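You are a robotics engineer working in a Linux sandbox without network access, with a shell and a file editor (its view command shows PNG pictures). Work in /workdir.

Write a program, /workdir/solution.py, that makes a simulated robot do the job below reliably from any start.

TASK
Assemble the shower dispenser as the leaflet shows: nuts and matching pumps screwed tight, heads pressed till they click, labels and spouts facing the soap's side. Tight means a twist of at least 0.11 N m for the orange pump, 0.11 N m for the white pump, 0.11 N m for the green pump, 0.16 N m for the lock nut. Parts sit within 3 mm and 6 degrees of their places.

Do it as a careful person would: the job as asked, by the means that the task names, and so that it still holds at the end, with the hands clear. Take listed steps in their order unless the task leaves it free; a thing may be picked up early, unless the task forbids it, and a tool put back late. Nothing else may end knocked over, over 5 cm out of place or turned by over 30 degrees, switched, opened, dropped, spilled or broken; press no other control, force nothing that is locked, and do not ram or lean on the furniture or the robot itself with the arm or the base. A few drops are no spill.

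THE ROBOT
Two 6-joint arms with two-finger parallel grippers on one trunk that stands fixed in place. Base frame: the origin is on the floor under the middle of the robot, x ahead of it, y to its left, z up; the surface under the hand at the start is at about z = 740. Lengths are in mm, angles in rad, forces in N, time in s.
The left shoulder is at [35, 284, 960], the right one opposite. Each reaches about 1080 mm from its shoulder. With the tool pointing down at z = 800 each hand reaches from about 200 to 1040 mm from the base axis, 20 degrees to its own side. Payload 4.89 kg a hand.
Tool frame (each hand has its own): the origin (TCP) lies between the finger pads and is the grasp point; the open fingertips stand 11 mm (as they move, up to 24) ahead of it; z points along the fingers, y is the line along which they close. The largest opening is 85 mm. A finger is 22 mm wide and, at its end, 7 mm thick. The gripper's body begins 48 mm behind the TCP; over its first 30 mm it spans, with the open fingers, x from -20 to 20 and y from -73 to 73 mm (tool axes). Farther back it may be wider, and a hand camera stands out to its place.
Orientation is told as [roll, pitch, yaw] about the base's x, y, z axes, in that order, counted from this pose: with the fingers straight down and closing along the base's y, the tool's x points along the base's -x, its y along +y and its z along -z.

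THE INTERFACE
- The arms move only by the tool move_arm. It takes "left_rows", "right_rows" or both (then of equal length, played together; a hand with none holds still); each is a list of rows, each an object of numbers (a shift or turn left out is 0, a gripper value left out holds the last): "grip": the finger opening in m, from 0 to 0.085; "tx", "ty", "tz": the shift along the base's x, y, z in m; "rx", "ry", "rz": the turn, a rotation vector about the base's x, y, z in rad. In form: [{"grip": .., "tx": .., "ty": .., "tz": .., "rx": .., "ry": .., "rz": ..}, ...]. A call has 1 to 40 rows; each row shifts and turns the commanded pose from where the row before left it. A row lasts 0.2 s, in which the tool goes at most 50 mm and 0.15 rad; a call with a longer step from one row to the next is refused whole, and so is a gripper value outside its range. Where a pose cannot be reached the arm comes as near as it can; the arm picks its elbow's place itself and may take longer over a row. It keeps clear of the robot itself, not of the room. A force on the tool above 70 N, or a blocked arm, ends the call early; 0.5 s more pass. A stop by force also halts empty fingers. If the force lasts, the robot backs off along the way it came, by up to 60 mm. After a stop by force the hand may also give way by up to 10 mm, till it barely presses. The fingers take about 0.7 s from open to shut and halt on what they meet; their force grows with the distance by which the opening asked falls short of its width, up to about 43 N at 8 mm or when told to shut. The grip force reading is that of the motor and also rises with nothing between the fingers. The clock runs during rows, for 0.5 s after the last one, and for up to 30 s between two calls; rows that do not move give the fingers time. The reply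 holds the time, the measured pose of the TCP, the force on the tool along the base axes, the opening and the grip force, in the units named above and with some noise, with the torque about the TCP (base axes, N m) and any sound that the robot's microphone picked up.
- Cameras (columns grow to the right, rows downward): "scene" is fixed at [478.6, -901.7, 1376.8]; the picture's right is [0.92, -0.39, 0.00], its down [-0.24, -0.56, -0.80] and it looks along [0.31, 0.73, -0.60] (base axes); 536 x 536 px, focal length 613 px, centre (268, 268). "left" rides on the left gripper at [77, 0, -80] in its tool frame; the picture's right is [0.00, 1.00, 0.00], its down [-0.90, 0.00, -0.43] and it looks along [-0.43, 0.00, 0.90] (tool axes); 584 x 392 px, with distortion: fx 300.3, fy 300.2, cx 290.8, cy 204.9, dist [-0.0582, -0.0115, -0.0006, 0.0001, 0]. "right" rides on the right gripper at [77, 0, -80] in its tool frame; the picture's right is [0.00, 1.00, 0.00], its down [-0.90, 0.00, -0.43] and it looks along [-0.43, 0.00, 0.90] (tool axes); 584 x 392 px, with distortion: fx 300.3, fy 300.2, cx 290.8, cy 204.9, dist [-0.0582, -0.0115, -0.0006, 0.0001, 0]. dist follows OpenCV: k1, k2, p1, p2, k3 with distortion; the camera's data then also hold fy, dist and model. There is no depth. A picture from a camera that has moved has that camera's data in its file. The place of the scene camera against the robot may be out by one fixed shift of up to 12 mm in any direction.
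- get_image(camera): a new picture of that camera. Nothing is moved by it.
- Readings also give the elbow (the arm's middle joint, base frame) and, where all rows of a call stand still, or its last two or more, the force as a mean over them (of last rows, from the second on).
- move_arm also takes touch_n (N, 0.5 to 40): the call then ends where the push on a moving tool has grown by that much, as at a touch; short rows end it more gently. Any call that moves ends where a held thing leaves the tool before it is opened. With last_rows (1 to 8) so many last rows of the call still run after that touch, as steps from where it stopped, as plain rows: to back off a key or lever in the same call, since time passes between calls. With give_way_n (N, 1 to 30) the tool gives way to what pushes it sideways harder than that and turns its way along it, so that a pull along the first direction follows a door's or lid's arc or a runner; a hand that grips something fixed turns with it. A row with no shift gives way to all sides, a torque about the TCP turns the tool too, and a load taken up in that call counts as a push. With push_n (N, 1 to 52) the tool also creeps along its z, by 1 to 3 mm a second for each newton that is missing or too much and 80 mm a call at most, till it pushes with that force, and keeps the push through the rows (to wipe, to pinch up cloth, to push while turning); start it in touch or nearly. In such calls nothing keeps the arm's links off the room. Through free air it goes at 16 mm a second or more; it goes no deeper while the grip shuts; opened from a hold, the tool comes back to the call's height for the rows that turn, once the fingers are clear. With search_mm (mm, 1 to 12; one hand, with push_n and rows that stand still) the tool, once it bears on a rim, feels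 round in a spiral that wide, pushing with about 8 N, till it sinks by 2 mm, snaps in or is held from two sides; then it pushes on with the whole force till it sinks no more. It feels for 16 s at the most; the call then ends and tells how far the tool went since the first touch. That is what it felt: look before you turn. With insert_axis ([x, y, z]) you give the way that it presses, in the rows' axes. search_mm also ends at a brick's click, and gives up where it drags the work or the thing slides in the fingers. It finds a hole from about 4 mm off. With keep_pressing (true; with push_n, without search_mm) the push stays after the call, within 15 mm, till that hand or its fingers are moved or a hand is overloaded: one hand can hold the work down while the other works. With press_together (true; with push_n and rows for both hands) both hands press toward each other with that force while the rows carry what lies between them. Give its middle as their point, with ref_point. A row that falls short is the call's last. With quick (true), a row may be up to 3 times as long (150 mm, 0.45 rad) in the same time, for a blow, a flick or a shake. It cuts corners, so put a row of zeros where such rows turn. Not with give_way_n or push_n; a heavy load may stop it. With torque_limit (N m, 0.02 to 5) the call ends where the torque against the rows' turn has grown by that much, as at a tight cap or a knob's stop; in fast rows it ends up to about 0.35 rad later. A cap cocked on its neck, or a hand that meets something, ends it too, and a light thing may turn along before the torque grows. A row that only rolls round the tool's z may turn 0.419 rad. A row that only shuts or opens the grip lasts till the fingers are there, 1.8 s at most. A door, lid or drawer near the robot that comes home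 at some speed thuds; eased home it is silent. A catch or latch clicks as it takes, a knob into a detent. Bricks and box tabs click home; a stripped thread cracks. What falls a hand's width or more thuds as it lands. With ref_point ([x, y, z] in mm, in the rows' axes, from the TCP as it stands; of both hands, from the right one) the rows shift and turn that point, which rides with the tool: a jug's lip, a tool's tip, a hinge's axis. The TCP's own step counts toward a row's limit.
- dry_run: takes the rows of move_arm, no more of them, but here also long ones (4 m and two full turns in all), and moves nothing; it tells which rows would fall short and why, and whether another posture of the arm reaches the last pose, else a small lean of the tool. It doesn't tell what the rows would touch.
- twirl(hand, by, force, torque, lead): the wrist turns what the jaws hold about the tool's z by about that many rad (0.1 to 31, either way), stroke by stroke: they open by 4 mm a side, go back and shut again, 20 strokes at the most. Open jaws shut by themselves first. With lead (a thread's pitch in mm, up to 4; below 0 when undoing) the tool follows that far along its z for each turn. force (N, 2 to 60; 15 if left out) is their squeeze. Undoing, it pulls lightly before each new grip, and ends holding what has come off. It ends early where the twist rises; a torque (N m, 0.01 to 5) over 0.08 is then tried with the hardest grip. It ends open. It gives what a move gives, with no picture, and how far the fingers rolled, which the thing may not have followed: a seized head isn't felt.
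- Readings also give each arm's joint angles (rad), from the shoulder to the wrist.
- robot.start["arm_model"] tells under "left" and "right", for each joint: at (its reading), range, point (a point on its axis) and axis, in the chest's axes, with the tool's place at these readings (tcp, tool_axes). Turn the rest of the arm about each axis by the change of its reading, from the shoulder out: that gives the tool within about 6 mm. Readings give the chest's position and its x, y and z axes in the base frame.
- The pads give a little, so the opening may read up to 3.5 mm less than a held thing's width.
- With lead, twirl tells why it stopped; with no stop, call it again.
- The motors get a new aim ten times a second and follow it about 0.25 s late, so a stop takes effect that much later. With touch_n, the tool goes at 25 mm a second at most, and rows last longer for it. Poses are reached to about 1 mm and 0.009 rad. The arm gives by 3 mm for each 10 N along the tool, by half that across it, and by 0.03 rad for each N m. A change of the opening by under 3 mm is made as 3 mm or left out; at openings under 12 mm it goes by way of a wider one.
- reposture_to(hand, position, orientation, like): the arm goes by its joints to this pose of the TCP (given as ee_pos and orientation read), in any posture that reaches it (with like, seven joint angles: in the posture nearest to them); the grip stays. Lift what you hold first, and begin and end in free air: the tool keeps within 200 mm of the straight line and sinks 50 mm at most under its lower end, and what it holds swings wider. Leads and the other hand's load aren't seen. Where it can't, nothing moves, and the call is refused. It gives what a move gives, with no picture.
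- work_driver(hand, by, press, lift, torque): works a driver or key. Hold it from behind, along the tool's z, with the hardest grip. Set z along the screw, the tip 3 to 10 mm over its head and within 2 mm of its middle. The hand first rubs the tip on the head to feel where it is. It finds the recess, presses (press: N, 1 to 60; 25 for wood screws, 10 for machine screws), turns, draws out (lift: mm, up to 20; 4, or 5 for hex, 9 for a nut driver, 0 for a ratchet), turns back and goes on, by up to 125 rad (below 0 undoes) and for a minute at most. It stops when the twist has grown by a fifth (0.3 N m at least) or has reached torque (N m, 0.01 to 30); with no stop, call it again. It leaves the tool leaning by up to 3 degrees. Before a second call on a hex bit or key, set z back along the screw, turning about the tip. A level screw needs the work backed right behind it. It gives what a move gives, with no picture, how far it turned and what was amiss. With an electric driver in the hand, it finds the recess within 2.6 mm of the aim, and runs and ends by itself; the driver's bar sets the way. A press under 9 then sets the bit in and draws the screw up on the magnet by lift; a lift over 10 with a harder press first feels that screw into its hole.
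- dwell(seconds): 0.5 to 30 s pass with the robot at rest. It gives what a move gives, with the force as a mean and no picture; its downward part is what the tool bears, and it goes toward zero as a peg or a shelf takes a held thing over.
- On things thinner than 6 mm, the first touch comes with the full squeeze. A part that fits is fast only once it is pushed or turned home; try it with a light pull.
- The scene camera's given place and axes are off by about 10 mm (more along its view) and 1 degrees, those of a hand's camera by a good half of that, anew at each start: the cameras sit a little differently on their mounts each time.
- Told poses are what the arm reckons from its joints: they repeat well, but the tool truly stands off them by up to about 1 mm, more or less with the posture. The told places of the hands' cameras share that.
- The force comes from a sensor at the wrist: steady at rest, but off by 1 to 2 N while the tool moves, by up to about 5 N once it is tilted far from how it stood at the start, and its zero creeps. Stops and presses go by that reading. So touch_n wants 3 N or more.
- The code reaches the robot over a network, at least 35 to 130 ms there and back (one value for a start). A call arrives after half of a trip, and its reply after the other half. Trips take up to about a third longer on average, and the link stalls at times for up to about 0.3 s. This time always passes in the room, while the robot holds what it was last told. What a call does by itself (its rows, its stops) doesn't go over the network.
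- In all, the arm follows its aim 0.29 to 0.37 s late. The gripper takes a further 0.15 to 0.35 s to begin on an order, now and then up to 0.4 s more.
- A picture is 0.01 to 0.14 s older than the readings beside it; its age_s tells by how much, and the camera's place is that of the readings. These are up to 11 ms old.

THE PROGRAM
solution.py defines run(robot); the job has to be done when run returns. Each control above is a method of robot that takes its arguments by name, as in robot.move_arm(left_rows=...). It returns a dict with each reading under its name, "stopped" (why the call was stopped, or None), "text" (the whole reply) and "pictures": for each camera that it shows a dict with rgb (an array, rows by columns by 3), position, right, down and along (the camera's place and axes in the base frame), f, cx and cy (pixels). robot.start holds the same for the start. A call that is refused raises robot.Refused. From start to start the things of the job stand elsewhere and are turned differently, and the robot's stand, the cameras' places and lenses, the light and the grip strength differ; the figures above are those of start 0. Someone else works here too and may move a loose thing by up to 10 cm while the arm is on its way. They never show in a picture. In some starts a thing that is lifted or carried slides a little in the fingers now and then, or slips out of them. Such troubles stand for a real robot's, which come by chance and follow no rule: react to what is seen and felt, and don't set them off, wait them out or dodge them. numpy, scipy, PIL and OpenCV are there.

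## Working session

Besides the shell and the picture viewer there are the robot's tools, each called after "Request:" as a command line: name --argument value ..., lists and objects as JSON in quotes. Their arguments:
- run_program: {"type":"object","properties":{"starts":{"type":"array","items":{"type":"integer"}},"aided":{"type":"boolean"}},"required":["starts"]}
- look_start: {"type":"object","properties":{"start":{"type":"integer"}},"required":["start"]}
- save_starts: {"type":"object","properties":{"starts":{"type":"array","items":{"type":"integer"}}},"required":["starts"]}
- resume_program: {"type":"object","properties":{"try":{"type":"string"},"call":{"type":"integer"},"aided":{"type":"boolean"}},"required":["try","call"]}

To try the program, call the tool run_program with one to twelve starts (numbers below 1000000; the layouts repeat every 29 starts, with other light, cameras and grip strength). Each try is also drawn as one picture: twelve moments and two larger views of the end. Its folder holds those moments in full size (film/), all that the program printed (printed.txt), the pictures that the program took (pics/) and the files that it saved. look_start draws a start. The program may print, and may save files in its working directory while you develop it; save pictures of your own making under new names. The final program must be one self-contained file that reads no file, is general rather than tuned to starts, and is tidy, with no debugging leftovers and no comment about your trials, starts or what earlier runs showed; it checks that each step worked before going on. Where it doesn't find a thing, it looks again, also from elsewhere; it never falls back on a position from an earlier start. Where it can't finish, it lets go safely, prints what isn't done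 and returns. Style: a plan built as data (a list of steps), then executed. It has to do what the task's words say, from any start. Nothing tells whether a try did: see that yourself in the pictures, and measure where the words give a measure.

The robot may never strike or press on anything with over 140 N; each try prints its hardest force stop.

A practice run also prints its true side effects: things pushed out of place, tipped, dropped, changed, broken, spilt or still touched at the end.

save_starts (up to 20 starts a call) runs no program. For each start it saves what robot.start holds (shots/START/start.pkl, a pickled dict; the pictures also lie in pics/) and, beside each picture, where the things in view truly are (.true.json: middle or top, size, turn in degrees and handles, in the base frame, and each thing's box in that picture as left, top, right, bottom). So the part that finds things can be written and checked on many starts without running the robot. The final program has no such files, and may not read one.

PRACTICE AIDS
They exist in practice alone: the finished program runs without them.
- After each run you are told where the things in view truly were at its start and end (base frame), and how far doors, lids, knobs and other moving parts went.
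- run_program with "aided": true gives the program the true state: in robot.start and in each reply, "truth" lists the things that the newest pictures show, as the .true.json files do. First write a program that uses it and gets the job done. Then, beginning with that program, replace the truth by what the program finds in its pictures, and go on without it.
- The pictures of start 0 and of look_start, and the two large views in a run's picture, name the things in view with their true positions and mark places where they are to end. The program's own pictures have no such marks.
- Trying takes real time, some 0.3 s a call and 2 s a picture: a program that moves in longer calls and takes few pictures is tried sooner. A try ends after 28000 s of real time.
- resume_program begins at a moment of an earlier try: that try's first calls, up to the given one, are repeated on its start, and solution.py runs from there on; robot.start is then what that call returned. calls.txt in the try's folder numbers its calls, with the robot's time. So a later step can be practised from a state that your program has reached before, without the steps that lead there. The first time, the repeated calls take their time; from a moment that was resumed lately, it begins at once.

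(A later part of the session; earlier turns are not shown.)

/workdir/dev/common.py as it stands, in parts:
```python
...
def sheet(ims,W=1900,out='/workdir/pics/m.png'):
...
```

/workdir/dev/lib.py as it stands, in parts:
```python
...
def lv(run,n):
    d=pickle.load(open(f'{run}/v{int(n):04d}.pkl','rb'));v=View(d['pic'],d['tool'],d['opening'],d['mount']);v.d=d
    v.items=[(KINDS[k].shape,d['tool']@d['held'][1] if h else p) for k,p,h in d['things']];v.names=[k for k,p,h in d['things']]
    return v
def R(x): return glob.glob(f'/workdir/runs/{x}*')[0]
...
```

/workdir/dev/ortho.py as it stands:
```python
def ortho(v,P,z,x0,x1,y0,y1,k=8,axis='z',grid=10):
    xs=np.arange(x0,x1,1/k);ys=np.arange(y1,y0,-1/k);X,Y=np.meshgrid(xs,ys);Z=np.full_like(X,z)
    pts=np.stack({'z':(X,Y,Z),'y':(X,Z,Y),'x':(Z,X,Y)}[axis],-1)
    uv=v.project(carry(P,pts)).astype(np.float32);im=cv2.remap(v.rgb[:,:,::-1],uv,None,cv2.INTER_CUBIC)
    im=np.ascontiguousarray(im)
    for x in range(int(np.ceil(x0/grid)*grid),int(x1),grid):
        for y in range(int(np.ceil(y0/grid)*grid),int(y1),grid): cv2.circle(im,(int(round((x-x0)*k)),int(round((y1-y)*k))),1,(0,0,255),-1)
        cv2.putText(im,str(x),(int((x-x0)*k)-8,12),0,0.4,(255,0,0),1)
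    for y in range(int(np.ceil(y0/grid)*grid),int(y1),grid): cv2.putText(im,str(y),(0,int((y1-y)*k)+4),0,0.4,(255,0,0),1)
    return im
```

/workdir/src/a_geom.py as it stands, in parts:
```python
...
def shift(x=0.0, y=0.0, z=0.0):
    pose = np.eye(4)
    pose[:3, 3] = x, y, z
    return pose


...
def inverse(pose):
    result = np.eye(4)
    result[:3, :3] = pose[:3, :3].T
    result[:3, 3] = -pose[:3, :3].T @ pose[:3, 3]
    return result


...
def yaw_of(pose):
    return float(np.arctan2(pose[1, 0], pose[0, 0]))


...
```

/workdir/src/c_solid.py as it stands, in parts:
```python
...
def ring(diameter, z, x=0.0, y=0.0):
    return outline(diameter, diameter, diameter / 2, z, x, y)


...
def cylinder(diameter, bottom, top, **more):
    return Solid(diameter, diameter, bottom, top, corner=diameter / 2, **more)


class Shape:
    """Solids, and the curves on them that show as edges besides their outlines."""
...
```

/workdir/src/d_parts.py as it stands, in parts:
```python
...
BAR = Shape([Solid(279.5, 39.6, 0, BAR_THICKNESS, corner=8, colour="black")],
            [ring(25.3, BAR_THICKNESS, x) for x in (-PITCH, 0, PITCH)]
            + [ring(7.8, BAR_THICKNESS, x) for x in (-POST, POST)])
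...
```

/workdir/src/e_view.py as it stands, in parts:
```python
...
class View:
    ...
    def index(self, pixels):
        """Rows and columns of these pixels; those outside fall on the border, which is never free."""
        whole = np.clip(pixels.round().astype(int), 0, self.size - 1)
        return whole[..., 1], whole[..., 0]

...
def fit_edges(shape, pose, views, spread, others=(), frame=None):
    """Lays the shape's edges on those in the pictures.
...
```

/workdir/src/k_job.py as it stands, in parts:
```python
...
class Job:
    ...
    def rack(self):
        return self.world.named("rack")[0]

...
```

```bash
cd /workdir && cat src/i_plan.py src/k_job.py
```

```text
# ---------------------------------------------------------------- choosing paths and grasps

STANDOFF = 65.0  # from how far the fingers go straight at a thing


def route(world, hand, goal, opening):
    """The lowest clear path to the goal: up, across and down."""
    start, arm = hand.pose, hand.arm

    def gaps(poses):
        spheres, fine = hand.spheres(poses, max(opening, hand.opening))
        if hand.held:
            spheres = np.concatenate([spheres, carry_spheres(poses @ hand.hold, hand.held.kind.shape.spheres)], 1)
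        return np.where(fine, np.minimum(world.gaps(spheres, hand.held), heights(spheres)), -np.inf)

    def climb(pose, level):
        return [arm.within_reach(step) for step in line(pose, shift(z=max(level - pose[2, 3], 0)) @ pose, 30)]

    least_up, least_down = np.minimum(gaps(np.array([arm.within_reach(start), goal])) - 1, 3)
    sideways = [turn(z=angle) @ (50, 0, 0, 0) for angle in np.radians(range(0, 360, 45))]
    for aside in [np.zeros(3), *sideways]:
        out = line(start, shift(*aside[:3]) @ start, 10) if aside.any() else [start]
        for rise in (0, 30, 60, 90, 120, 160, 200, 260):
            level = min(start[2, 3], goal[2, 3]) + rise
            up, down = out + climb(out[-1], level), [goal] + climb(goal, level)
            across = arm.sweep(up[-1], down[-1])
            if (gaps(np.array(up[-1:] + across)).min() > 18 and gaps(np.array(up)).min() > least_up
                    and gaps(np.array(down)).min() > least_down):
                return up + up[-1:] + across + down[::-1]
    raise Failed("no clear path")


@dataclass(eq=False)
class Way:
    """Which hand takes a thing how, and to which pose."""
    hand: Hand
    grasp: Grasp
    goal: np.ndarray


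def tilts_of(poses):
    return np.arccos(np.clip(-poses[..., 2, 2], -1, 1))


def grasp_costs(world, hands, thing, poses, rise, least_room, most_tilt, wanted=True):
    """What it costs to hold the thing, by pose, hand and grasp; infinite where it can't be done.

    The hand needs room to come straight at the thing, to close or open, and to rise with it.
    """
    grasps = thing.kind.grasps
    tools = np.array(poses)[:, None] @ np.array([grasp.pose for grasp in grasps])
    widths = np.array([grasp.width for grasp in grasps])
    costs = np.full((len(poses), len(hands), len(grasps)), np.inf)
    wanted = np.broadcast_to(wanted, costs.shape)
    for (number, hand), sample in itertools.product(enumerate(hands), {g.width: g for g in grasps}.values()):
        chosen = wanted[:, number] & (widths == sample.width) & (tilts_of(tools) < most_tilt)
        chosen &= abs(tools[..., 2, 1]) < 0.25
        room = np.full(chosen.shape, np.inf)
        stations = [(shift(z=up) @ tools, sample.width) for up in (0, rise, rise / 2)]
        stations += [(tools @ shift(z=-back), sample.wide) for back in np.linspace(0, STANDOFF, 4)]
        for station, opening in stations:
            if chosen.any():
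                spheres, fine = hand.spheres(station[chosen], opening)
                fine &= heights(spheres) > 1.2
                gaps = np.full(len(fine), -1.0)
                gaps[fine] = world.gaps(spheres[fine], thing)
                room[chosen] = np.minimum(room[chosen], gaps)
                chosen &= room > least_room
        roll = hand.arm.joints(tools[chosen])[0][:, 5]
        costs[:, number][chosen] = tilts_of(tools[chosen]) ** 2 + 0.01 * roll ** 2 + 1 / (1 + room[chosen])
    return costs + [grasp.cost / 2 for grasp in grasps]


def free_spots(world, hands, thing):
    """Places on the table with room round them, those first that both hands reach with ease."""
    hull = ConvexHull(world.table)
    axes = [np.arange(low, high, 20) for low, high in zip(hull.min_bound, hull.max_bound)]
    spots = np.stack(np.meshgrid(*axes), -1).reshape(-1, 2)
    spots = spots[(spots @ hull.equations[:, :2].T + hull.equations[:, 2]).max(1) < -10]
    radius = np.linalg.norm(thing.kind.shape.high[:2]) + 15
    room = world.gaps(np.array([[(x, y, TABLE + z, radius) for z in (10, 60)] for x, y in spots]), thing)
    reach = np.max([np.linalg.norm(spots - hand.arm.base[:2], axis=1) for hand in hands], 0)
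    chosen = []
    for spot in spots[room > 0][np.argsort((reach - 4 * room)[room > 0])]:
        if all(np.linalg.norm(spot - other) > 35 for other in chosen):
            chosen.append(spot)
    return chosen[:20]


def choose_way(world, hands, thing, seat):
    """The best way to bring the thing to its seat, else to a stopover on the table. Also tells which it is."""
    kind = thing.kind

    def cheapest(costs, poses):
        pose, hand, grasp = np.unravel_index(costs.argmin(), costs.shape)
        return Way(hands[hand], kind.grasps[grasp], poses[pose])

    seats = [seat @ turn(z=2 * np.pi * step / kind.turns) for step in range(kind.turns)]
    taking = grasp_costs(world, hands, thing, [thing.pose], 25, 1.5, 1.1)
    seating = grasp_costs(world, hands, thing, shift(z=kind.drop) @ seats, kind.entry, 0.3, kind.lean)
    if np.isfinite(taking + seating).any():
        return cheapest(taking + seating, seats), True
    if np.isfinite(taking).any() and np.isfinite(seating).any():
        for spot in free_spots(world, hands, thing):
            poses = np.array([shift(*spot, TABLE) @ turn(z=np.radians(yaw)) @ kind.rest for yaw in range(0, 360, 30)])
            clear = world.gaps(carry_spheres(poses, kind.shape.spheres), thing) > 15
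            wanted = clear[:, None, None] & (np.isfinite(taking) | np.isfinite(seating).any(0))
            halting = grasp_costs(world, hands, thing, poses, 25, 4, 1.1, wanted)
            costs = taking + halting + (halting + seating.min(0)).min((1, 2), keepdims=True)
            if np.isfinite(costs).any():
                return cheapest(costs, poses), False
    raise Failed(f"no way to take the {kind.name} to its seat")


# ---------------------------------------------------------------- the job

def tool_pose(x, y, z, yaw=0.0, pitch=0.0):
    return shift(x, y, z) @ turn(z=yaw) @ turn(y=pitch) @ DOWN


def aimed(point, away, yaw, pitch):
    """The tool's pose that shows the point from this far away, clear of the fingers."""
    return tool_pose(*point, yaw, pitch) @ shift(*-(np.array([77, 0, -80]) + away * unit([-0.35, 0, 0.94])))


def note(*words):
    pass


class Job:
    def __init__(self, robot):
        self.link = Link(robot)
        self.hands = [Hand(self.link, name) for name in HANDS]
        self.world = World()

    @property
    def rack(self):
        return self.world.named("rack")[0]

    # ---- moving

    def park(self, hand):
        goal = tool_pose(430, hand.side * 560, 1120)
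        if distance(hand.pose, goal) > 20:
            self.go(hand, goal)

    def go(self, hand, goal, opening=None):
        path = route(self.world, hand, goal, opening or 0.0)
        reply = hand.follow(path, opening, rest=2)
        if reply["stopped"]:
            raise Failed(f"stopped on the way: {reply['stopped']}")
        hand.settle(goal)

    def travel(self, hand, goal, opening=None):
        for other in self.hands:
            if other is not hand:
                self.park(other)
        self.go(hand, goal, opening)

    def feel(self, hand, goal, force, step=5.0):
        """Goes straight toward the goal till something pushes back with that force. Tells if something did."""
        reply = hand.follow(line(hand.pose, goal, step), touch_n=force)
        note("feel", reply["stopped"], (hand.pose - goal)[:3, 3].round(2), hand.force)
        return bool(reply["stopped"])

    # ---- measuring

    def measure(self, thing, views, reach=4.0):
        pose, share = fit_edges(thing.kind.shape, thing.pose, views, (reach, reach, 0, 0, 0, reach / 40),
                                self.world.bodies(thing))
        note("measure", thing.kind.name, (pose - thing.pose)[:3, 3].round(2), round(wrap(yaw_of(pose) - yaw_of(thing.pose)), 3), round(share, 2))
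        return pose, share

    def seen_hold(self, hand, view, guess):
        """The pose in the tool frame at which the held thing shows, and the share of its edges found."""
        frame = view.tool @ shift(z=fingertip(hand.opening) - 6)
        pose, share = fit_edges(hand.held.kind.shape, view.tool @ guess, [view], (2, 0.3, 2, 0.005, 0.05, 0.005), (), frame)
        return inverse(view.tool) @ pose, share

    def measure_hold(self, hand, view):
        """Follows a slide in the fingers: the thing is compared with how it showed before."""
        shape = hand.held.kind.shape
        seen, share = self.seen_hold(hand, view, hand.shown)
        slide = np.linalg.norm(carry(seen, shape.spheres[:, :3]) - carry(hand.shown, shape.spheres[:, :3]), axis=1).max()
        note("hold", hand.held.kind.name, (seen - hand.shown)[:3, 3].round(2), rotation_between(hand.shown, seen).round(3), round(share, 2), round(slide, 2))
        if slide > 1.5:
            hand.hold, hand.shown = seen @ inverse(hand.shown) @ hand.hold, seen
        hand.held.pose = view.tool @ hand.hold

    # ---- taking and letting go

    def take(self, thing, way):
        hand, grasp = way.hand, way.grasp
        self.travel(hand, thing.pose @ grasp.pose @ shift(z=-STANDOFF), grasp.wide)
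        thing.pose, share = self.measure(thing, [hand.look()])
        goal = thing.pose @ grasp.pose
        hand.settle(goal @ shift(z=-STANDOFF))
        if self.feel(hand, goal, 8):
            raise Failed("the fingers met something")
        hand.settle(goal)
        hand.grip(grasp.width - 10)
        note("gripped", hand.opening, hand.force)
        if abs(hand.opening - grasp.width + 1) > 4:
            raise Failed("the fingers missed")
        hand.held, hand.hold = thing, inverse(goal) @ thing.pose
        hand.shown, share = self.seen_hold(hand, hand.look(), hand.hold)
        note("shown", (hand.shown - hand.hold)[:3, 3].round(2), rotation_between(hand.hold, hand.shown).round(3), round(share, 2))

    def let_go(self, hand, grasp):
        hand.held.pose = hand.pose @ hand.hold
        hand.held = None
        hand.grip(grasp.loose)
        hand.follow(line(hand.pose, hand.pose @ shift(z=-STANDOFF), 15), rest=2)

    def fetch(self, thing, seat):
        """Takes the thing so that it can be seated, by way of a stopover if need be."""
        for _ in range(3):
            way, direct = choose_way(self.world, self.hands, thing, self.rack.pose @ seat)
            note("way", thing.kind.name, way.hand.name, direct, tilts_of(thing.pose @ way.grasp.pose).round(2), tilts_of(way.goal @ way.grasp.pose).round(2))
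            self.take(thing, way)
            if direct:
                return way
            hand = way.hand
            self.travel(hand, shift(z=25) @ way.goal @ inverse(hand.hold))
            self.measure_hold(hand, hand.look())
            self.feel(hand, shift(z=-3) @ way.goal @ inverse(hand.hold), 4)
            self.let_go(hand, way.grasp)
            thing.pose = way.goal
        raise Failed("could not take it")

    def present(self, thing, seat):
        """Brings the thing over its seat. Returns the way and the tool's pose with the thing seated."""
        way = self.fetch(thing, seat)
        hand, seat = way.hand, inverse(self.rack.pose) @ way.goal
        above = shift(z=thing.kind.entry)
        aside = shift(*way.goal[:3, 1] * 45 + UP * 25) if thing.kind.name == "bar" else shift()
        self.travel(hand, hand.arm.within_reach(aside @ above @ way.goal @ inverse(hand.hold)))
        view = hand.look()
        self.measure_hold(hand, view)
        self.world.move_rack(self.measure(self.rack, [view], 2.0)[0])
        goal = self.rack.pose @ seat @ inverse(hand.hold)
        hand.follow(line(hand.pose, above @ goal, 10), rest=1)
        near = shift(z=thing.kind.mouth + 4) @ goal
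        if not self.feel(hand, near, 5):
            hand.settle(near)
        return way, goal

    def check(self, thing, seat, view):
        thing.pose = self.rack.pose @ seat
        pose, share = fit_edges(thing.kind.shape, thing.pose, [view], (2, 2, 2, 0.01, 0.01, 0.05), self.world.bodies(thing))
        note("check", thing.kind.name, (inverse(thing.pose) @ pose)[:3, 3].round(2), rotation_between(thing.pose, pose).round(3), round(share, 2))
        thing.seat = seat

    def lay(self, thing, seat):
        way, goal = self.present(thing, seat)
        hand = way.hand
        self.feel(hand, shift(z=-4) @ goal, 5, 3)
        self.let_go(hand, way.grasp)
        self.check(thing, seat, hand.look())

    def loose(self, name):
        return [thing for thing in self.world.named(name) if thing.seat is None][0]
```

```bash
cd /workdir && cat dev/aided.py dev/truth.py dev/x1.py dev/show.py dev/lib.py
```

```text
import pickle,time,os
_n=[0]
def note(*w): print(f"[{_job.link.n} {_job.link.readings['time_s']:.0f}s]",*w,flush=True)
_call=Link.call
def call(self,control,**a):
    self.n=getattr(self,'n',0)+1
    r=_call(self,control,**a)
    if control not in('move_arm','get_image'): note(control,a,'\n   ',' | '.join(l for l in r['text'].splitlines() if not l.startswith(('left_joint','right_joint','chest','left_elbow','right_elbow',('left' if a.get('hand')=='right' else 'right')+'_'))))
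    if control=='get_image': self.pic=r['pictures'][a['camera']]
    return r
Link.call=call
_look=Hand.look
def look(self):
    v=_look(self)
    pickle.dump(dict(pic=self.link.pic,tool=self.pose,opening=self.opening,mount=self.mount,hand=self.name,truth=self.link.readings.get('truth'),
        held=self.held and (self.held.kind.name,self.hold),things=[(t.kind.name,t.pose,t is self.held) for t in _job.world.things]),open(f'v{self.link.n:04d}.pkl','wb'))
    v.n=self.link.n
    return v
Hand.look=look
def save_state(job):
    pickle.dump(dict(things=[(t.kind.name,t.pose,t.seat) for t in job.world.things],mounts=[h.mount for h in job.hands],wall=job.world.wall,table=job.world.table,model=job.link.readings['arm_model']),open(f's{job.link.n:04d}.pkl','wb'))
    note('STATE')
def begin(robot,state=None):
    global _job
    if state:
        st=pickle.load(open(state,'rb'));robot.start.setdefault('arm_model',st['model'])
    _job=job=Job(robot);job.link.n=int(state[-8:-4]) if state else 0
    if state:
        job.world.things=[Thing(KINDS[n],p,s) for n,p,s in st['things']];job.world.wall=st['wall'];job.world.table=st['table']
        for h,m in zip(job.hands,st['mounts']): h.mount=m
    return job
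def aided_survey(job):
    seen={};V=[]
    for hand,other in (job.hands[::-1],job.hands):
        other.follow(other.arm.sweep(other.pose,tool_pose(430,other.side*560,1120)))
        ys=(-560,-360,-160) if hand.side<0 else (330,150,-30);vs=[]
        for p in [(720,ys[0],1040,0,0.0),(720,ys[1],1040,-0.8,0),(720,ys[1],1040,0,0),(720,ys[1],1040,0.8,0),(720,ys[2],1040,0,0),(780,ys[1],1010,hand.side*-1.7,0.0),(620,ys[1],1000,0,-0.35),(740,ys[1],1060,0,0.3)]:
            hand.follow(hand.arm.sweep(hand.pose,tool_pose(*p)),rest=2);vs.append(hand.look())
            for t in job.link.readings['truth']: seen[t['name']+str(t['centre'])]=t
        hand.mount=calibrate(vs)
        for v in vs: v.remount(hand.mount)
        V+=vs
    W=job.world
    for t in seen.values():
        c=[from_truth(t,f) for f in ((0,1) if 'pump' in t['name'].split()[-1] else (0,))]
        if c[0] is None: continue
        r=[fit_edges(x.kind.shape,x.pose,V,(2,2,0,0,0,0.03)) for x in c];i=int(np.argmax([q[1] for q in r]))
        c[i].pose=r[i][0];W.things.append(c[i])
    W.table=[t.pose[:2,3] for t in W.things];W.wall=max(job.rack.pose[0,3]+200,max(t.pose[0,3] for t in W.things)+70)
    note('things',len(W.things))
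    save_state(job)
TNAMES={'shower rack':'rack','shampoo bottle':'orange bottle','conditioner bottle':'white bottle','body wash bottle':'green bottle','lock bar':'bar','bar rest':'bar rest','lock nut':'nut','orange pump':'orange pump','white pump':'white pump','green pump':'green pump','pump head':'head','teal soap dish':'dish','pink soap':'soap','pump holder':'holder'}
def from_truth(t,flip=True):
    if t['name'] not in TNAMES: return None
    k=KINDS[TNAMES[t['name']]];P=shift(t['centre'][0],t['centre'][1],TABLE)@turn(z=np.radians(t['yaw']))
    if k.name=='rack': P=P@shift(y=32)
    if k.name=='head': P=P@shift(y=9)
    if 'pump' in k.name: P=P@turn(z=np.pi*flip)@shift(x=20)
    return Thing(k,P@k.rest)
def start_things(s):
    import json
    seen={}
    for c in ['scene','left','right']:
        for t in json.load(open(f'/workdir/shots/{s}/pics/000_{c}.true.json'))['things']: seen[(t['name'],tuple(t['centre']))]=t
    return [x for x in map(from_truth,seen.values()) if x]
def run(robot):
    job=begin(robot,'/workdir/runs/008_start0/s0034.pkl')
    job.world.move_rack(shift(813.2,-101.3,740)@turn(z=np.radians(-82.45)))
    for c,x in zip(COLOURS,(-72,0,72)):
        job.lay(job.loose(c+' bottle'),shift(x=x,z=FLOOR));save_state(job)
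    job.lay(job.loose('bar'),shift(z=FLOOR+SHOULDER));save_state(job)
    t=job.loose('nut');seat=shift(x=126,z=111)
    way,goal=job.present(t,seat);h=way.hand
    job.feel(h,shift(z=-2)@goal,4,2)
    for i in range(4):
        r=job.link.call('twirl',hand=h.name,by=20,force=15,torque=0.2,lead=1.0)
        note('z',(h.pose-goal)[:3,3])
        if r['stopped']: break
    job.let_go(h,way.grasp);job.check(t,seat,h.look());save_state(job)
exec(open('/workdir/dev/common.py').read());exec(src('a','b','c','d','e','f','g'))
def lv(run,n):
    d=pickle.load(open(f'{run}/v{int(n):04d}.pkl','rb'));v=View(d['pic'],d['tool'],d['opening'],d['mount']);v.d=d
    v.items=[(KINDS[k].shape,d['tool']@d['held'][1] if h else p) for k,p,h in d['things']];v.names=[k for k,p,h in d['things']]
    return v
def R(x): return glob.glob(f'/workdir/runs/{x}*')[0]
if __name__=='__main__':
    run=R(sys.argv[1]);ims=[];k=float(os.environ.get('K',1.6))
    for n in sys.argv[2:]:
        raw=n.endswith('r');v=lv(run,n.rstrip('r'))
        im=cv2.resize(v.rgb[::-1,::-1,::-1],None,fx=k,fy=k,interpolation=cv2.INTER_CUBIC) if raw or not v.items else overlay(v,v.items,k,crop=False)
        im=np.ascontiguousarray(im);cv2.putText(im,n,(5,20),0,0.7,(0,0,255),2);ims.append(im)
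    sheet(ims)
exec(open('/workdir/dev/common.py').read());exec(src('a','b','c','d','e','f','g'))
def lv(run,n):
    d=pickle.load(open(f'{run}/v{int(n):04d}.pkl','rb'));v=View(d['pic'],d['tool'],d['opening'],d['mount']);v.d=d
    v.items=[(KINDS[k].shape,d['tool']@d['held'][1] if h else p) for k,p,h in d['things']];v.names=[k for k,p,h in d['things']]
    return v
def R(x): return glob.glob(f'/workdir/runs/{x}*')[0]
exec(open('/workdir/dev/ortho.py').read());exec(open('/workdir/dev/truth.py').read())
```

```bash
cd /workdir && cat runs/010_start0/printed.txt | tail -60; cat dev/common.py dev/ortho.py dev/tunelib.py; sed -n 1,40p runs/012_start0/printed.txt; cat dev/x2.py
```

```text
[113 182s] measure rack [ 0.08 -0.27  0.  ] -0.0 0.9
[115 187s] feel None [ 0.02 -0.58 -0.34] [ 0.2 -1.1 -2.2]
[115 187s]   settle [ 0.02 -0.58 -0.34] [ 7.2 -1.1 -2.4]
[116 188s]   settle [ 0.12 -0.48 -0.14] [-2.5  3.7 -2.4]
[117 189s]   settle [-0.38  1.02 -0.24] [-4.3 -5.6 -2.3]
[119 193s] feel stopped in row 9 (right hand): the force on the tool changed by as much as was asked; the commanded pose now lies on the row's line, as far along as the tool got [ 0.72 -0.58  3.66] [ 0.3 -1.1 -1.9]
[122 196s] check green bottle [0.56 1.15 0.63] [ 0.003 -0.001  0.002] 0.93
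[122 196s] STATE
[122 196s] way bar right True 0.0 0.0
[123 201s]   settle [-0.59  0.25  0.51] [-7.  -0.4  0.5]
[124 202s]   settle [ 0.61 -0.25 -0.39] [ 1.2 -4.9 -1.5]
[125 203s]   settle [-0.29  0.05  0.11] [ 4.8  3.2 -1.5]
[127 204s] measure bar [-0.1   0.08  0.  ] 0.001 0.97
[127 204s]   settle [ 0.41 -0.33  0.31] [-3.  -0.2  3.1]
[128 205s]   settle [-0.29  0.17  0.41] [-3.  -0.2  3.1]
[129 206s]   settle [ 0.61 -0.43 -0.49] [ 5.2 -3.7 -4.9]
[131 211s] feel None [-0.19  0.37 -0.09] [ 0.5 -0.1  0.5]
[131 211s]   settle [-0.19  0.37 -0.09] [-3.1  1.8 -4.9]
[132 212s]   settle [-0.19  0.27  0.21] [ 5.2 -3.7  4.1]
[133 213s]   settle [ 0.61 -0.13 -0.29] [-2.4  6.9 -2.9]
[135 216s] gripped 40.0 [ 0.5 -0.4 -0.1]
[136 216s] shown [-0.8  -0.41  0.79] [ 0.     0.006 -0.001] 0.87
[137 220s]   settle [ 0.9   0.31 -0.69] [-0.  -0.  -2.3]
[138 221s]   settle [-0.   -0.09  0.11] [-0.  -0.   6.7]
[139 222s]   settle [ 0.1  -0.09  0.61] [-0.  -0.  -2.3]
[141 223s] hold bar [-0.11  0.17  0.14] [-0.    -0.001 -0.   ] 0.89 0.31
[141 223s] measure rack [-0.03  0.33  0.  ] 0.003 0.87
[143 227s] feel None [ 0.45  0.1  -0.49] [ 0.3 -0.6 -1.2]
[143 227s]   settle [ 0.45  0.1  -0.49] [-0.3  2.  -5.5]
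[144 228s]   settle [-0.35  0.5   0.21] [-0.3  2.   3.5]
[145 229s]   settle [ 0.15 -1.   -0.19] [-0.3  2.   3.5]
[147 232s] feel stopped in row 4 (right hand): the force on the tool changed by as much as was asked; the commanded pose now lies on the row's line, as far along as the tool got [-0.25  0.5  30.31] [ 0.4 -1.2  1.2]
[150 235s] check bar [ 0.22 -3.16 -0.37] [ 0.    -0.    -0.001] 0.48
[150 235s] STATE
[150 235s] way nut right True 0.0 0.0
[151 241s]   settle [-0.4   0.42 -0.26] [ 4.2  1.5 -1.7]
[152 242s]   settle [0.6  0.12 0.44] [ 4.2  1.5 -1.7]
[153 243s]   settle [ 0.   -0.88 -0.36] [-7.4 -3.1 -1.8]
[155 244s] measure nut [-0.  -0.1  0. ] 0.002 1.0
[155 244s]   settle [-0.2   0.43  0.44] [5.2 1.4 5.2]
[156 246s]   settle [-0.2   0.43  0.44] [-3.6  3.5 -3.7]
[157 247s]   settle [ 0.6  -0.17 -0.66] [ 1.1 -7.2 -3.7]
[159 251s] feel None [-0.3  -0.37 -0.56] [-0.1 -1.   0.7]
[159 251s]   settle [-0.3  -0.37 -0.56] [ 4.2  1.5 -3.8]
[160 253s]   settle [-0.4  -0.27 -0.36] [ 1.2 -7.2  5.3]
[161 254s]   settle [0.5  0.73 0.74] [-2.6  3.3 -3.7]
[163 256s] gripped 23.2 [ 0.  -0.8  0.3]
[164 256s] shown [0.12 0.11 0.21] [0.    0.006 0.   ] 0.94
[165 261s]   settle [-0.31  0.09  0.74] [ 2.9 -3.4 -5.1]
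[166 262s]   settle [-0.41  0.09 -0.46] [-5.9  1.4  2.9]
[167 263s]   settle [ 0.49 -0.11  0.54] [ 2.  -3.   2.9]
[169 264s] hold nut [-0.14 -0.02 -0.07] [-0.     0.007  0.   ] 0.96 0.29
[169 264s] measure rack [ 0.32 -0.79  0.  ] -0.0 0.89
[171 267s] feel stopped in row 3 (right hand): the force on the tool changed by as much as was asked; the commanded pose now lies on the row's line, as far along as the tool got [0.53 0.28 2.74] [-0.5 -1.   2.3]
[172 269s] feel stopped in row 4 (right hand): the force on the tool changed by as much as was asked; the commanded pose now lies on the row's line, as far along as the tool got [ 0.33  0.28 23.64] [ 0.5 -0.3  3.7]
[173 290s] twirl {'hand': 'right', 'by': 20, 'force': 15, 'torque': 0.2, 'lead': 1.0} 
    time_s: 290.5 | right_ee_pos: [829.7, -225.7, 897.7] | right_orientation: [-0.002, 0.007, 0.658] | right_wrist_force: [-0.2, -0.8, 0.0] | right_mean force: [-0.14, -0.62, 0.0] | right_moment: [0.08, -0.02, 0.02] | right_gripper_width: 0.0 | right_gripper_force: 33.9 | heard: thud | fingers rolled: 2.094 | strokes: 2 | stopped: the grip shut on nothing
[173 290s] z [-0.57455277  0.78424868 20.04068317]
[176 294s] check nut [-0.55  0.2   0.03] [-0.     0.    -0.001] 0.32
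[176 294s] STATE
import pickle,glob,sys,time,os
def src(*names):
    return ''.join(open(f).read() for n in names for f in sorted(glob.glob(f'/workdir/src/{n}_*.py')))
def toolpose(r,h):
    P=np.eye(4);P[:3,:3]=Rotation.from_euler('xyz',r[h+'_orientation']).as_matrix()@DOWN[:3,:3];P[:3,3]=r[h+'_ee_pos'];return P
def mountof(x): return shift(*x[:3])@turn(*np.array(x[3:6])/1000)
def overlay(view,items,k=3,pad=25,crop=True):
    im=cv2.resize(view.rgb[:,:,::-1],None,fx=k,fy=k,interpolation=cv2.INTER_CUBIC);allp=[]
    for shape,pose in items:
        p,d=trace(view,shape,pose,2.5);s=in_sight(view,p,items);uv=view.project(p[s]);allp.append(uv)
        for u in (uv+0.5)*k-0.5: cv2.circle(im,tuple((u*8).round().astype(int)),6,(255,0,255),-1,cv2.LINE_AA,3)
    uv=np.vstack(allp)
    if crop and len(uv):
        a=np.maximum(uv.min(0)-pad/2,0).astype(int)*k;b=(uv.max(0)+pad/2).astype(int)*k
        im=im[a[1]:b[1],a[0]:b[0]]
    return im[::-1,::-1]
def sheet(ims,W=1900,out='/workdir/pics/m.png'):
    rows=[];cur=[];w=0
    for im in ims:
        if w+im.shape[1]>W and cur: rows.append(cur);cur=[];w=0
        cur.append(im[:,:W]);w+=im.shape[1]
    rows.append(cur);R=[]
    for r in rows:
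        H=max(i.shape[0] for i in r);a=np.hstack([cv2.copyMakeBorder(np.ascontiguousarray(i),0,H-i.shape[0],0,0,0) for i in r]);R.append(cv2.copyMakeBorder(a,0,0,0,W-a.shape[1],0))
    cv2.imwrite(out,np.vstack(R))
def ortho(v,P,z,x0,x1,y0,y1,k=8,axis='z',grid=10):
    xs=np.arange(x0,x1,1/k);ys=np.arange(y1,y0,-1/k);X,Y=np.meshgrid(xs,ys);Z=np.full_like(X,z)
    pts=np.stack({'z':(X,Y,Z),'y':(X,Z,Y),'x':(Z,X,Y)}[axis],-1)
    uv=v.project(carry(P,pts)).astype(np.float32);im=cv2.remap(v.rgb[:,:,::-1],uv,None,cv2.INTER_CUBIC)
    im=np.ascontiguousarray(im)
    for x in range(int(np.ceil(x0/grid)*grid),int(x1),grid):
        for y in range(int(np.ceil(y0/grid)*grid),int(y1),grid): cv2.circle(im,(int(round((x-x0)*k)),int(round((y1-y)*k))),1,(0,0,255),-1)
        cv2.putText(im,str(x),(int((x-x0)*k)-8,12),0,0.4,(255,0,0),1)
    for y in range(int(np.ceil(y0/grid)*grid),int(y1),grid): cv2.putText(im,str(y),(0,int((y1-y)*k)+4),0,0.4,(255,0,0),1)
    return im
def loadrun(run):
    d=pickle.load(open(run+'/data.pkl','rb'));V=[]
    for h in HANDS:
        ss=[s for s in d['store'] if s['hand']==h]
        vs=[View(s['pic'],toolpose(s['read'],h),s['read'][h+'_gripper_width'],np.eye(4)) for s in ss]
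        M=calibrate(vs[:8])
        for v,s in zip(vs,ss): v.remount(M);v.name=s['name'];v.hand=h
        V+=vs
    return V,d['things']
def load005():
    V={}
    for h,names in (('right','rack0 rack1 rack2 rack3 rack4 rack5 pump0 pump1 pump2 nut0 nut1 hold0 hold1 bot0 bot1 bot2'),('left','bar0 bar1 dish0 dish1 soap0 soap1 head0 head1 head2')):
        vs=[]
        for n in names.split():
            d=pickle.load(open(f'/workdir/runs/005_start0/{n}.pkl','rb'));vs.append(View(d['pic'],toolpose(d['read'],h),d['read'][h+'_gripper_width'],np.eye(4)));V[n]=vs[-1]
        M=calibrate(vs)
        for v in vs:v.remount(M)
    return V
def score(shape,cases,sig=0.7):
    tot=[];off=np.arange(-3,3.1,0.5)
    for pose,views in cases:
        for v in views:
            p,d=trace(v,shape,pose,2.0);s=in_sight(v,p,[(shape,pose)])
            if s.sum()<5: continue
            p,d=p[s],d[s];pl,w=peaks_of(v.contrast(v.project(p),normals_of(v,p,d),off),off)
            tot.append((w*np.exp(-0.5*(pl/sig)**2)).max(1))
    return np.concatenate(tot).mean()
def tune(make,P,cases,spread,keys=None,rounds=((2,1.0,1.2),(2,0.5,0.8),(2,0.25,0.7))):
    for n,st,sig in rounds:
        sh=make(P);cases=[(fit_edges(sh,p,v,spread)[0],v) for p,v in cases]
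        for k in keys or P:
            vals=P[k]+np.arange(-n,n+1)*st;sc=[]
            for a in vals:
                try: sc.append(score(make({**P,k:a}),cases,sig))
                except Exception as e: sc.append(0)
            P[k]=float(vals[np.argmax(sc)])
        print({k:round(v,2) for k,v in P.items()},round(score(make(P),cases),3),flush=True)
    sh=make(P)
    return P,[(fit_edges(sh,p,v,spread)[0],v) for p,v in cases]
def near(V,c,dist):
    return [v for v in V if np.linalg.norm(v.eye-c)<dist and v.free[v.index(v.project(np.array(c,float)))]]
def rack(P):
    g=type('g',(),P);h=g.pw/2;f=-g.tf;b0=g.wb-g.wt
    so=[Solid(280,g.pw,0,g.pt,traced=False),Solid(280,g.wt,g.pt,g.wh,y=g.wb-g.wt/2,traced=False),Solid(g.tw,g.tf-h,0,g.pt,y=(f-h)/2,traced=False)]
    cu=[np.array([(-140,b0,g.pt),(-140,-h,g.pt),(-g.tw/2,-h,g.pt),(-g.tw/2,f,g.pt),(g.tw/2,f,g.pt),(g.tw/2,-h,g.pt),(140,-h,g.pt),(140,b0,g.pt)]),outline(280,g.wt,0,g.wh,0,g.wb-g.wt/2)]
    L=2*g.pitch+g.pin+2*g.pwall;W=g.pin+2*g.pwall
    cu.append(outline(L,W,0,g.ph))
    for s in(-1,1):
        so+=[cylinder(g.pd,g.pt,g.psh,x=s*g.px),cylinder(g.sd,g.psh,g.st,x=s*g.px),Solid(L,g.pwall,g.pt,g.ph,y=s*(g.pin+g.pwall)/2,traced=False)]
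        cu.append(np.array([(s*140,b0,g.pt),(s*140,b0,g.wh)]))
        cu.append(outline(2*0+g.pitch-g.pin-2*g.pwall,g.pin,0,g.ph,s*g.pitch/2))
        a,b=g.lx/2,g.ly/2;w=g.lw
        cu.append(np.array([(s*x,g.ty+y,g.lh) for x,y in [(g.lg,b),(a,b),(a,-b),(g.lg,-b),(g.lg,-b-w),(a+w,-b-w),(a+w,b+w),(g.lg,b+w),(g.lg,b)]]))
    for k in(-1,0,1):
        cu.append(outline(g.pin,g.pin,0,g.ph,k*g.pitch))
        for s in(-1,1): so.append(Solid(g.pwall,g.pin,g.pt,g.ph,x=k*g.pitch+s*(g.pin+g.pwall)/2,traced=False))
    return Shape(so,cu)
def bar(P):
    g=type('g',(),P)
    return Shape([Solid(g.L,g.W,0,5,corner=g.c)],[ring(g.hd,5,k*g.pitch) for k in(-1,0,1)]+[ring(g.sd,5,k*g.px) for k in(-1,1)])
def bottle(P):
    g=type('g',(),P)
    return Shape([Solid(g.W,g.W,0,g.sh,corner=g.c,edge=min(g.e,g.c)),cylinder(g.nd,g.sh,g.top)],[ring(g.bore,g.top)])
def nut(P):
    g=type('g',(),P); return Shape([cylinder(g.d,0,g.h,traced=False)],[ring(g.d,g.h),ring(g.bore,g.h)])
def head(P):
    g=type('g',(),P); return Shape([cylinder(g.d,g.z0,g.top,edge=1.5),cylinder(g.sk,0,g.z0),Solid(g.sw,g.sl-8,g.s0,g.s1,y=-(g.sl+8)/2,corner=1,edge=1)])
def dish(P):
    g=type('g',(),P); return Shape([Solid(g.L,g.W,0,g.h,corner=g.c)],[outline(g.L-2*g.w,g.W-2*g.w,max(g.c-g.w,0),g.h),outline(g.L,g.W,g.c,g.h)])
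def soap(P):
    g=type('g',(),P); return Shape([Solid(g.L,g.W,0,g.h,corner=g.c,edge=min(g.e,g.c))])
def pump(P):
    g=type('g',(),P); return Shape([cylinder(g.cd,-g.ch/2,g.ch/2,edge=1),cylinder(g.nd,g.ch/2,g.n1),cylinder(g.sd,g.n1,g.top,edge=1),cylinder(g.bd,-g.b0,-g.ch/2),cylinder(g.td,-g.tl,-g.b0)])
def holder(P):
    g=type('g',(),P); return Shape([Solid(g.L,g.W,g.z0,74,corner=g.c),Solid(g.bl,g.bw,0,g.bh,corner=2)]+[Solid(g.ww,g.wd,g.bh,g.z0,x=s*g.wx) for s in(-1,1)],[ring(g.hd,74,k*g.pitch) for k in(-1,0,1)])
[35 60s] arrive [-0.61  0.74  0.7 ] [ 1.   0.2 -3.6]
[36 62s]   settle [-0.81 -0.06  0.  ] [ 1.   0.2 -3.6]
[37 64s]   settle [0.49 0.44 0.  ] [1.9 0.4 4.4]
[38 66s]   settle [-0.61  0.04  0.  ] [ 0.   0.  -5.6]
[39 67s]    down [0.49 0.24 0.5 ] [-1.1  4.9  2.4]
[40 69s]    down [0.59 0.24 0.5 ] [-1.1  4.9  2.4]
[41 73s] arrive [0.89 0.15 0.17] [ 2.8 -1.1  2.2]
[42 75s]   settle [0.79 0.15 0.  ] [ 2.8 -1.1  0. ]
[43 76s]   settle [-0.11  0.85  0.  ] [-4.7  1.8  0. ]
[44 78s]   settle [ 0.19 -0.35  0.  ] [ 2.1 -2.9  0. ]
[45 80s]    down [-0.01 -0.35  0.77] [ 2.8 -1.1  4.2]
[46 81s]    down [ 0.39 -0.15  0.17] [ 2.1 -2.9  4.2]
[47 83s] arrive [ 0.01 -0.27  0.22] [ 0.3 -2.   0.4]
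[48 85s]   settle [0.21 0.03 0.  ] [-0.5  3.   1.4]
[49 87s]   settle [0.21 0.53 0.  ] [-0.3  2.   1.4]
[50 88s]   settle [-0.39 -0.57  0.  ] [ 0.6 -4.   0.4]
[51 90s]    down [-0.09 -0.37  0.32] [1.5 3.3 1.4]
[52 92s]    down [-0.09 -0.07  0.22] [1.5 3.3 1.4]
[53 93s] arrive [0.73 0.02 0.42] [2.3 1.6 3. ]
[54 95s]   settle [0.63 0.02 0.  ] [2.3 1.6 0. ]
[55 97s]   settle [-0.37  0.32  0.  ] [2.3 1.6 0. ]
[56 98s]   settle [ 0.03 -0.38  0.  ] [-1.6  2.3  0. ]
[57 100s]    down [0.33 0.22 0.02] [-1.6  2.3 -1. ]
[58 102s]    down [0.43 0.12 0.42] [-1.6  2.3 -1. ]
[59 104s] arrive [ 0.51 -0.2  -0.28] [-5.8 -0.5 -2.3]
[60 106s]   settle [-0.09  0.1   0.  ] [-4.1 -2.9 -2.3]
[61 107s]   settle [0.51 0.4  0.  ] [ 1.6  1.2 -2.2]
[62 109s]   settle [-0.69 -0.3   0.  ] [-0.  -0.   6.7]
[63 111s]    down [ 0.51 -0.   -0.08] [-1.7  2.4 -2.3]
[64 112s]    down [0.51 0.3  0.22] [-0.6  0.8 -2.3]
[65 118s] arrive [ 0.54 -0.48  0.56] [ 4.1  0.4 -3. ]
[66 119s]   settle [ 0.74 -0.38  0.  ] [ 2.2 -0.3  0. ]
[67 121s]   settle [-0.36 -0.18  0.  ] [ 2.2 -0.3  0. ]
[68 123s]   settle [-0.06 -0.18  0.  ] [-5.4  0.2  0. ]
[69 124s]    down [ 0.14 -0.38  0.36] [ 2.3 -3.4 -8. ]
[70 126s]    down [ 0.04 -0.08  0.56] [ 2.3 -3.4 -8. ]
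[71 131s] arrive [-0.18  0.16  0.45] [-1.1 -3.4 -6.6]
[72 133s]   settle [-0.28  0.26  0.  ] [-1.6 -1.3 -7.6]
[73 135s]   settle [ 0.52 -0.34  0.  ] [-1.6 -1.3  2.4]
[74 136s]   settle [-0.18  0.16  0.  ] [2.3 1.9 2.4]
def run(robot):
    job=begin(robot,'/workdir/runs/008_start0/s0034.pkl');h=job.hands[1];rng=np.random.default_rng(1)
    for i in range(12):
        G=tool_pose(780+rng.normal()*20,-100+rng.normal()*40,960+rng.normal()*10,rng.uniform(-2,2),0.0)
        h.follow(h.arm.sweep(h.aim,G),rest=2);note('arrive',(h.pose-G)[:3,3].round(2),(rotation_between(G,h.pose)*1000).round(1))
        h.settle(G,UP,UP if i%2 else G[:3,0])
        for k in (1,2):
            Q=shift(z=-10*k)@G;h.follow(line(h.aim,Q,3),touch_n=5);note('   down',(h.pose-Q)[:3,3].round(2),(rotation_between(Q,h.pose)*1000).round(1))
```

```bash
cd /workdir && ls runs/010_start0 | tr '\n' ' '; sed -n 120,175p runs/010_start0/calls.txt | cut -c1-220
```

```text
calls.txt film film.png pics printed.txt s0066.pkl s0094.pkl s0122.pkl s0150.pkl s0176.pkl solution.py v0043.pkl v0052.pkl v0057.pkl v0066.pkl v0071.pkl v0080.pkl v0085.pkl v0094.pkl v0099.pkl v0108.pkl v0113.pkl v0122.pkl v0127.pkl v0136.pkl v0141.pkl v0150.pkl v0155.pkl v0164.pkl v0169.pkl v0176.pkl 120 194.1 s move_arm
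121 196.2 s move_arm
122 196.3 s get_image
123 200.6 s move_arm
124 201.7 s move_arm
125 202.8 s move_arm
126 204.0 s move_arm
127 204.0 s get_image
128 205.2 s move_arm
129 206.3 s move_arm
130 207.5 s move_arm
131 210.8 s move_arm
132 212.0 s move_arm
133 213.1 s move_arm
134 214.2 s move_arm
135 215.8 s move_arm
136 215.8 s get_image
137 220.1 s move_arm
138 221.2 s move_arm
139 222.3 s move_arm
140 223.4 s move_arm
141 223.5 s get_image
142 225.8 s move_arm
143 227.1 s move_arm
144 228.2 s move_arm
145 229.3 s move_arm
146 230.5 s move_arm
147 231.9 s move_arm
148 233.3 s move_arm
149 235.4 s move_arm
150 235.5 s get_image
151 240.9 s move_arm
152 242.1 s move_arm
153 243.2 s move_arm
154 244.3 s move_arm
155 244.4 s get_image
156 245.6 s move_arm
157 246.7 s move_arm
158 247.9 s move_arm
159 251.4 s move_arm
160 252.6 s move_arm
161 253.7 s move_arm
162 254.8 s move_arm
163 256.3 s move_arm
164 256.4 s get_image
165 260.9 s move_arm
166 262.0 s move_arm
167 263.1 s move_arm
168 264.3 s move_arm
169 264.5 s get_image
170 265.7 s move_arm
171 267.3 s move_arm
172 268.6 s move_arm
173 290.5 s twirl
174 292.0 s move_arm
175 294.2 s move_arm
```

```bash
cd /workdir && export OMP_NUM_THREADS=1 OPENBLAS_NUM_THREADS=1 && python dev/show.py 010 141 141r 150 150r
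```

```text
(no output)
```

View /workdir/pics/m.png

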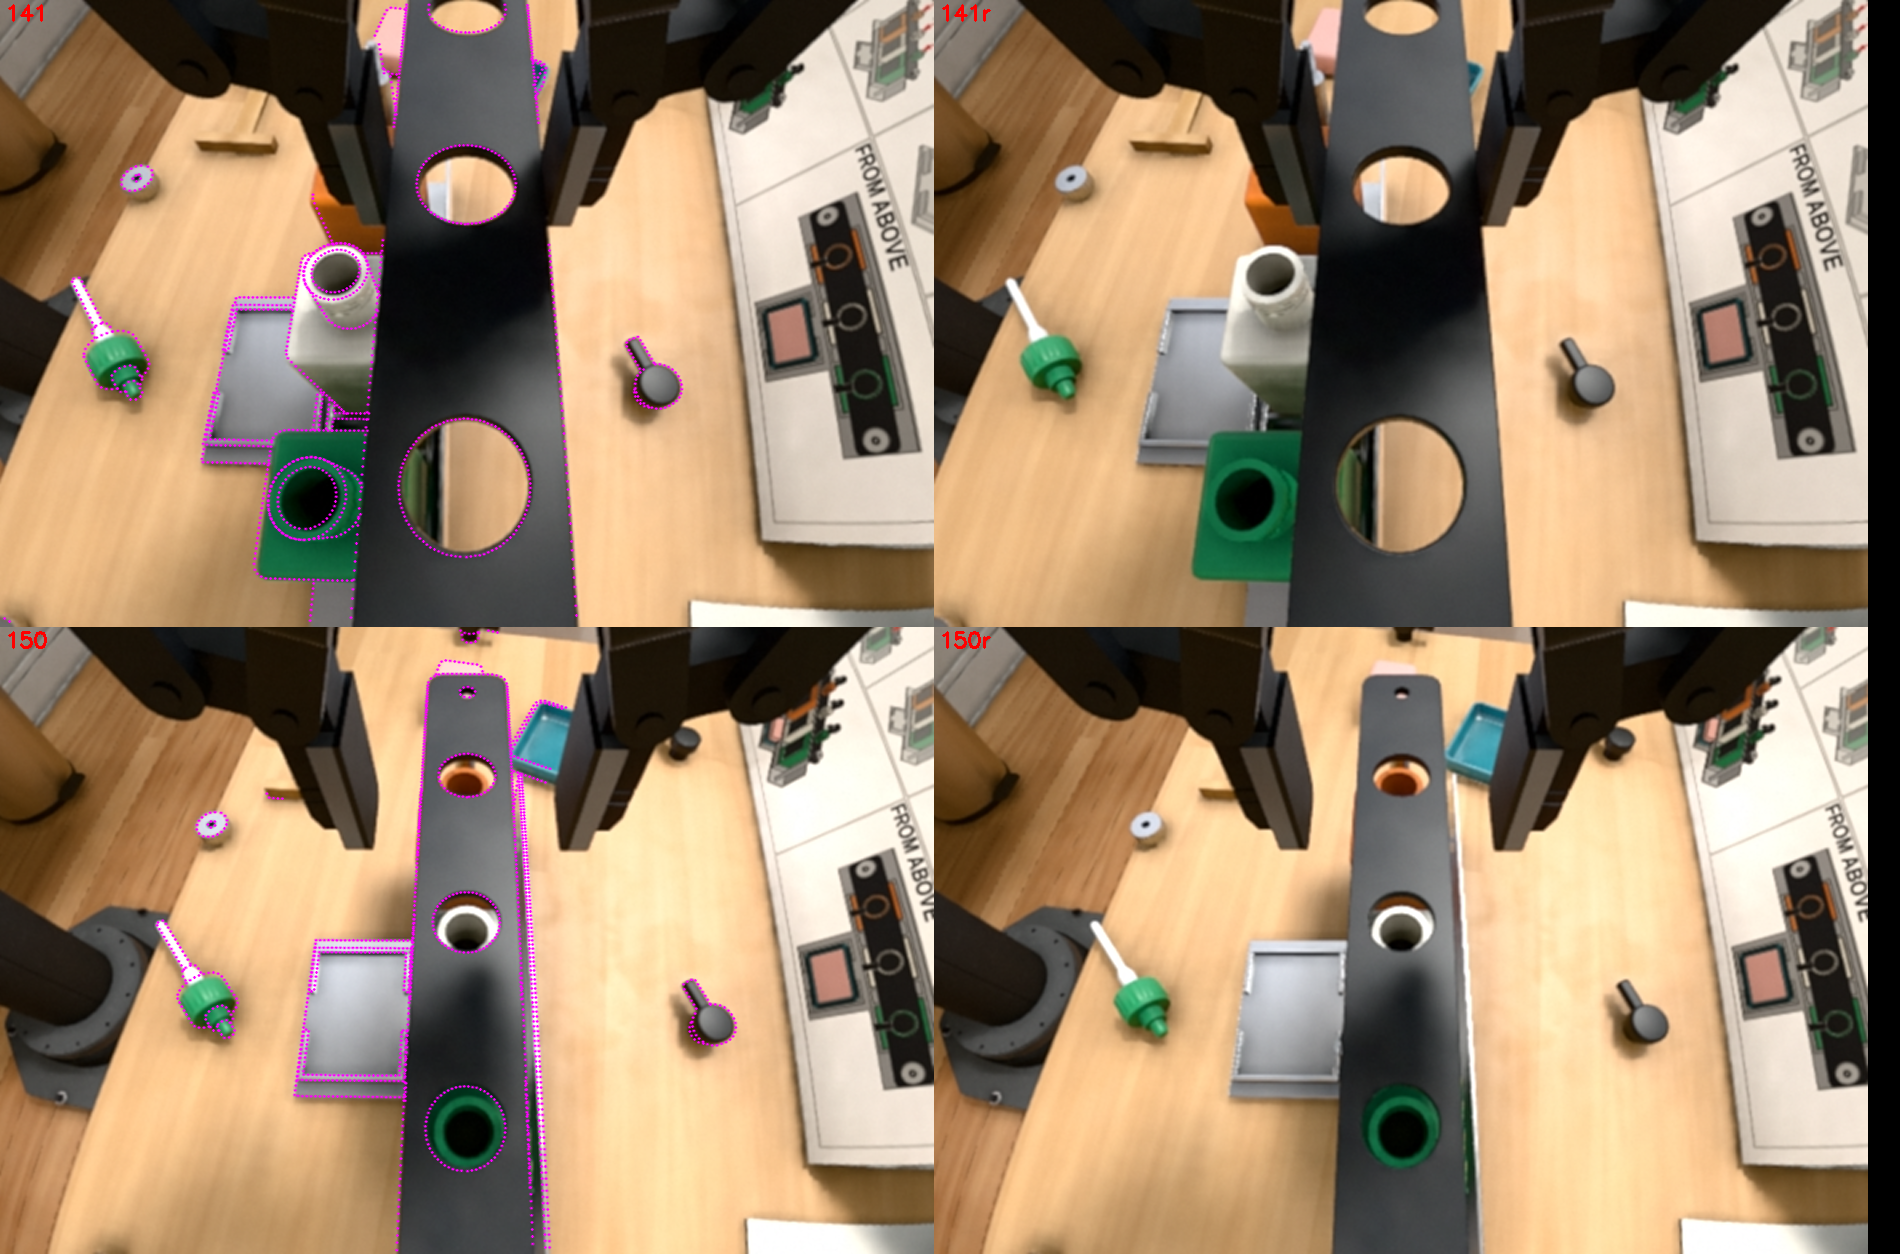

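```bash
cd /workdir && export OMP_NUM_THREADS=1 OPENBLAS_NUM_THREADS=1 && cat > /tmp/t.py <<'E'
exec(open('/workdir/dev/lib.py').read())
run=R('010')
for n in (122,141,150):
    v=lv(run,n);rack=v.items[v.names.index('rack')][1];print(n,'rack',rack[:3,3].round(2),np.degrees(yaw_of(rack)).round(2))
    others=[it for it,k in zip(v.items,v.names) if k=='bar']
    if n==150:
        bar,sh=fit_edges(BAR,rack@shift(z=132),[v],(2,2,0,0,0,0.02));print('bar',(inverse(rack)@bar)[:3,3].round(2),yaw_of(inverse(rack)@bar),sh);others=[(BAR,bar)]
    for x in (-72,0,72):
        neck=Shape([cylinder(22,100,126,traced=False)],[ring(16.5,126),ring(22,126)])
        p,sh=fit_edges(neck,rack@shift(x=x,z=6),[v],(2,2,0,0,0,0),others);print(x,(inverse(rack@shift(x=x,z=6))@p)[:3,3].round(2),round(sh,2))
ims=[ortho(v,rack,132,x-20,x+20,-20,20,14,grid=5) for x in (-126,-72,0,72)]
v=lv(run,122)
ims+=[ortho(v,rack,132,x-20,x+20,-20,20,14,grid=5) for x in (-72,0,72)]
sheet(ims)
E
python /tmp/t.py
```

```text
122 rack [ 813.38 -101.12  740.  ] -82.58
-72 [0. 0. 0.] 0.0
0 [1.3  0.17 0.  ] 0.98
72 [0.53 0.98 0.  ] 0.96
141 rack [ 813.38 -101.12  740.  ] -82.58
-72 [0. 0. 0.] 0.0
0 [1.16 0.31 0.  ] 0.91
72 [0.33 1.02 0.  ] 0.84
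150 rack [ 813.35 -100.8   740.  ] -82.4
bar [-1.07e+00 -8.00e-02  1.32e+02] -0.0021424823739645622 0.9067796610169492
-72 [0. 0. 0.] 0.0
0 [0. 0. 0.] 0.0
72 [0. 0. 0.] 0.0
```

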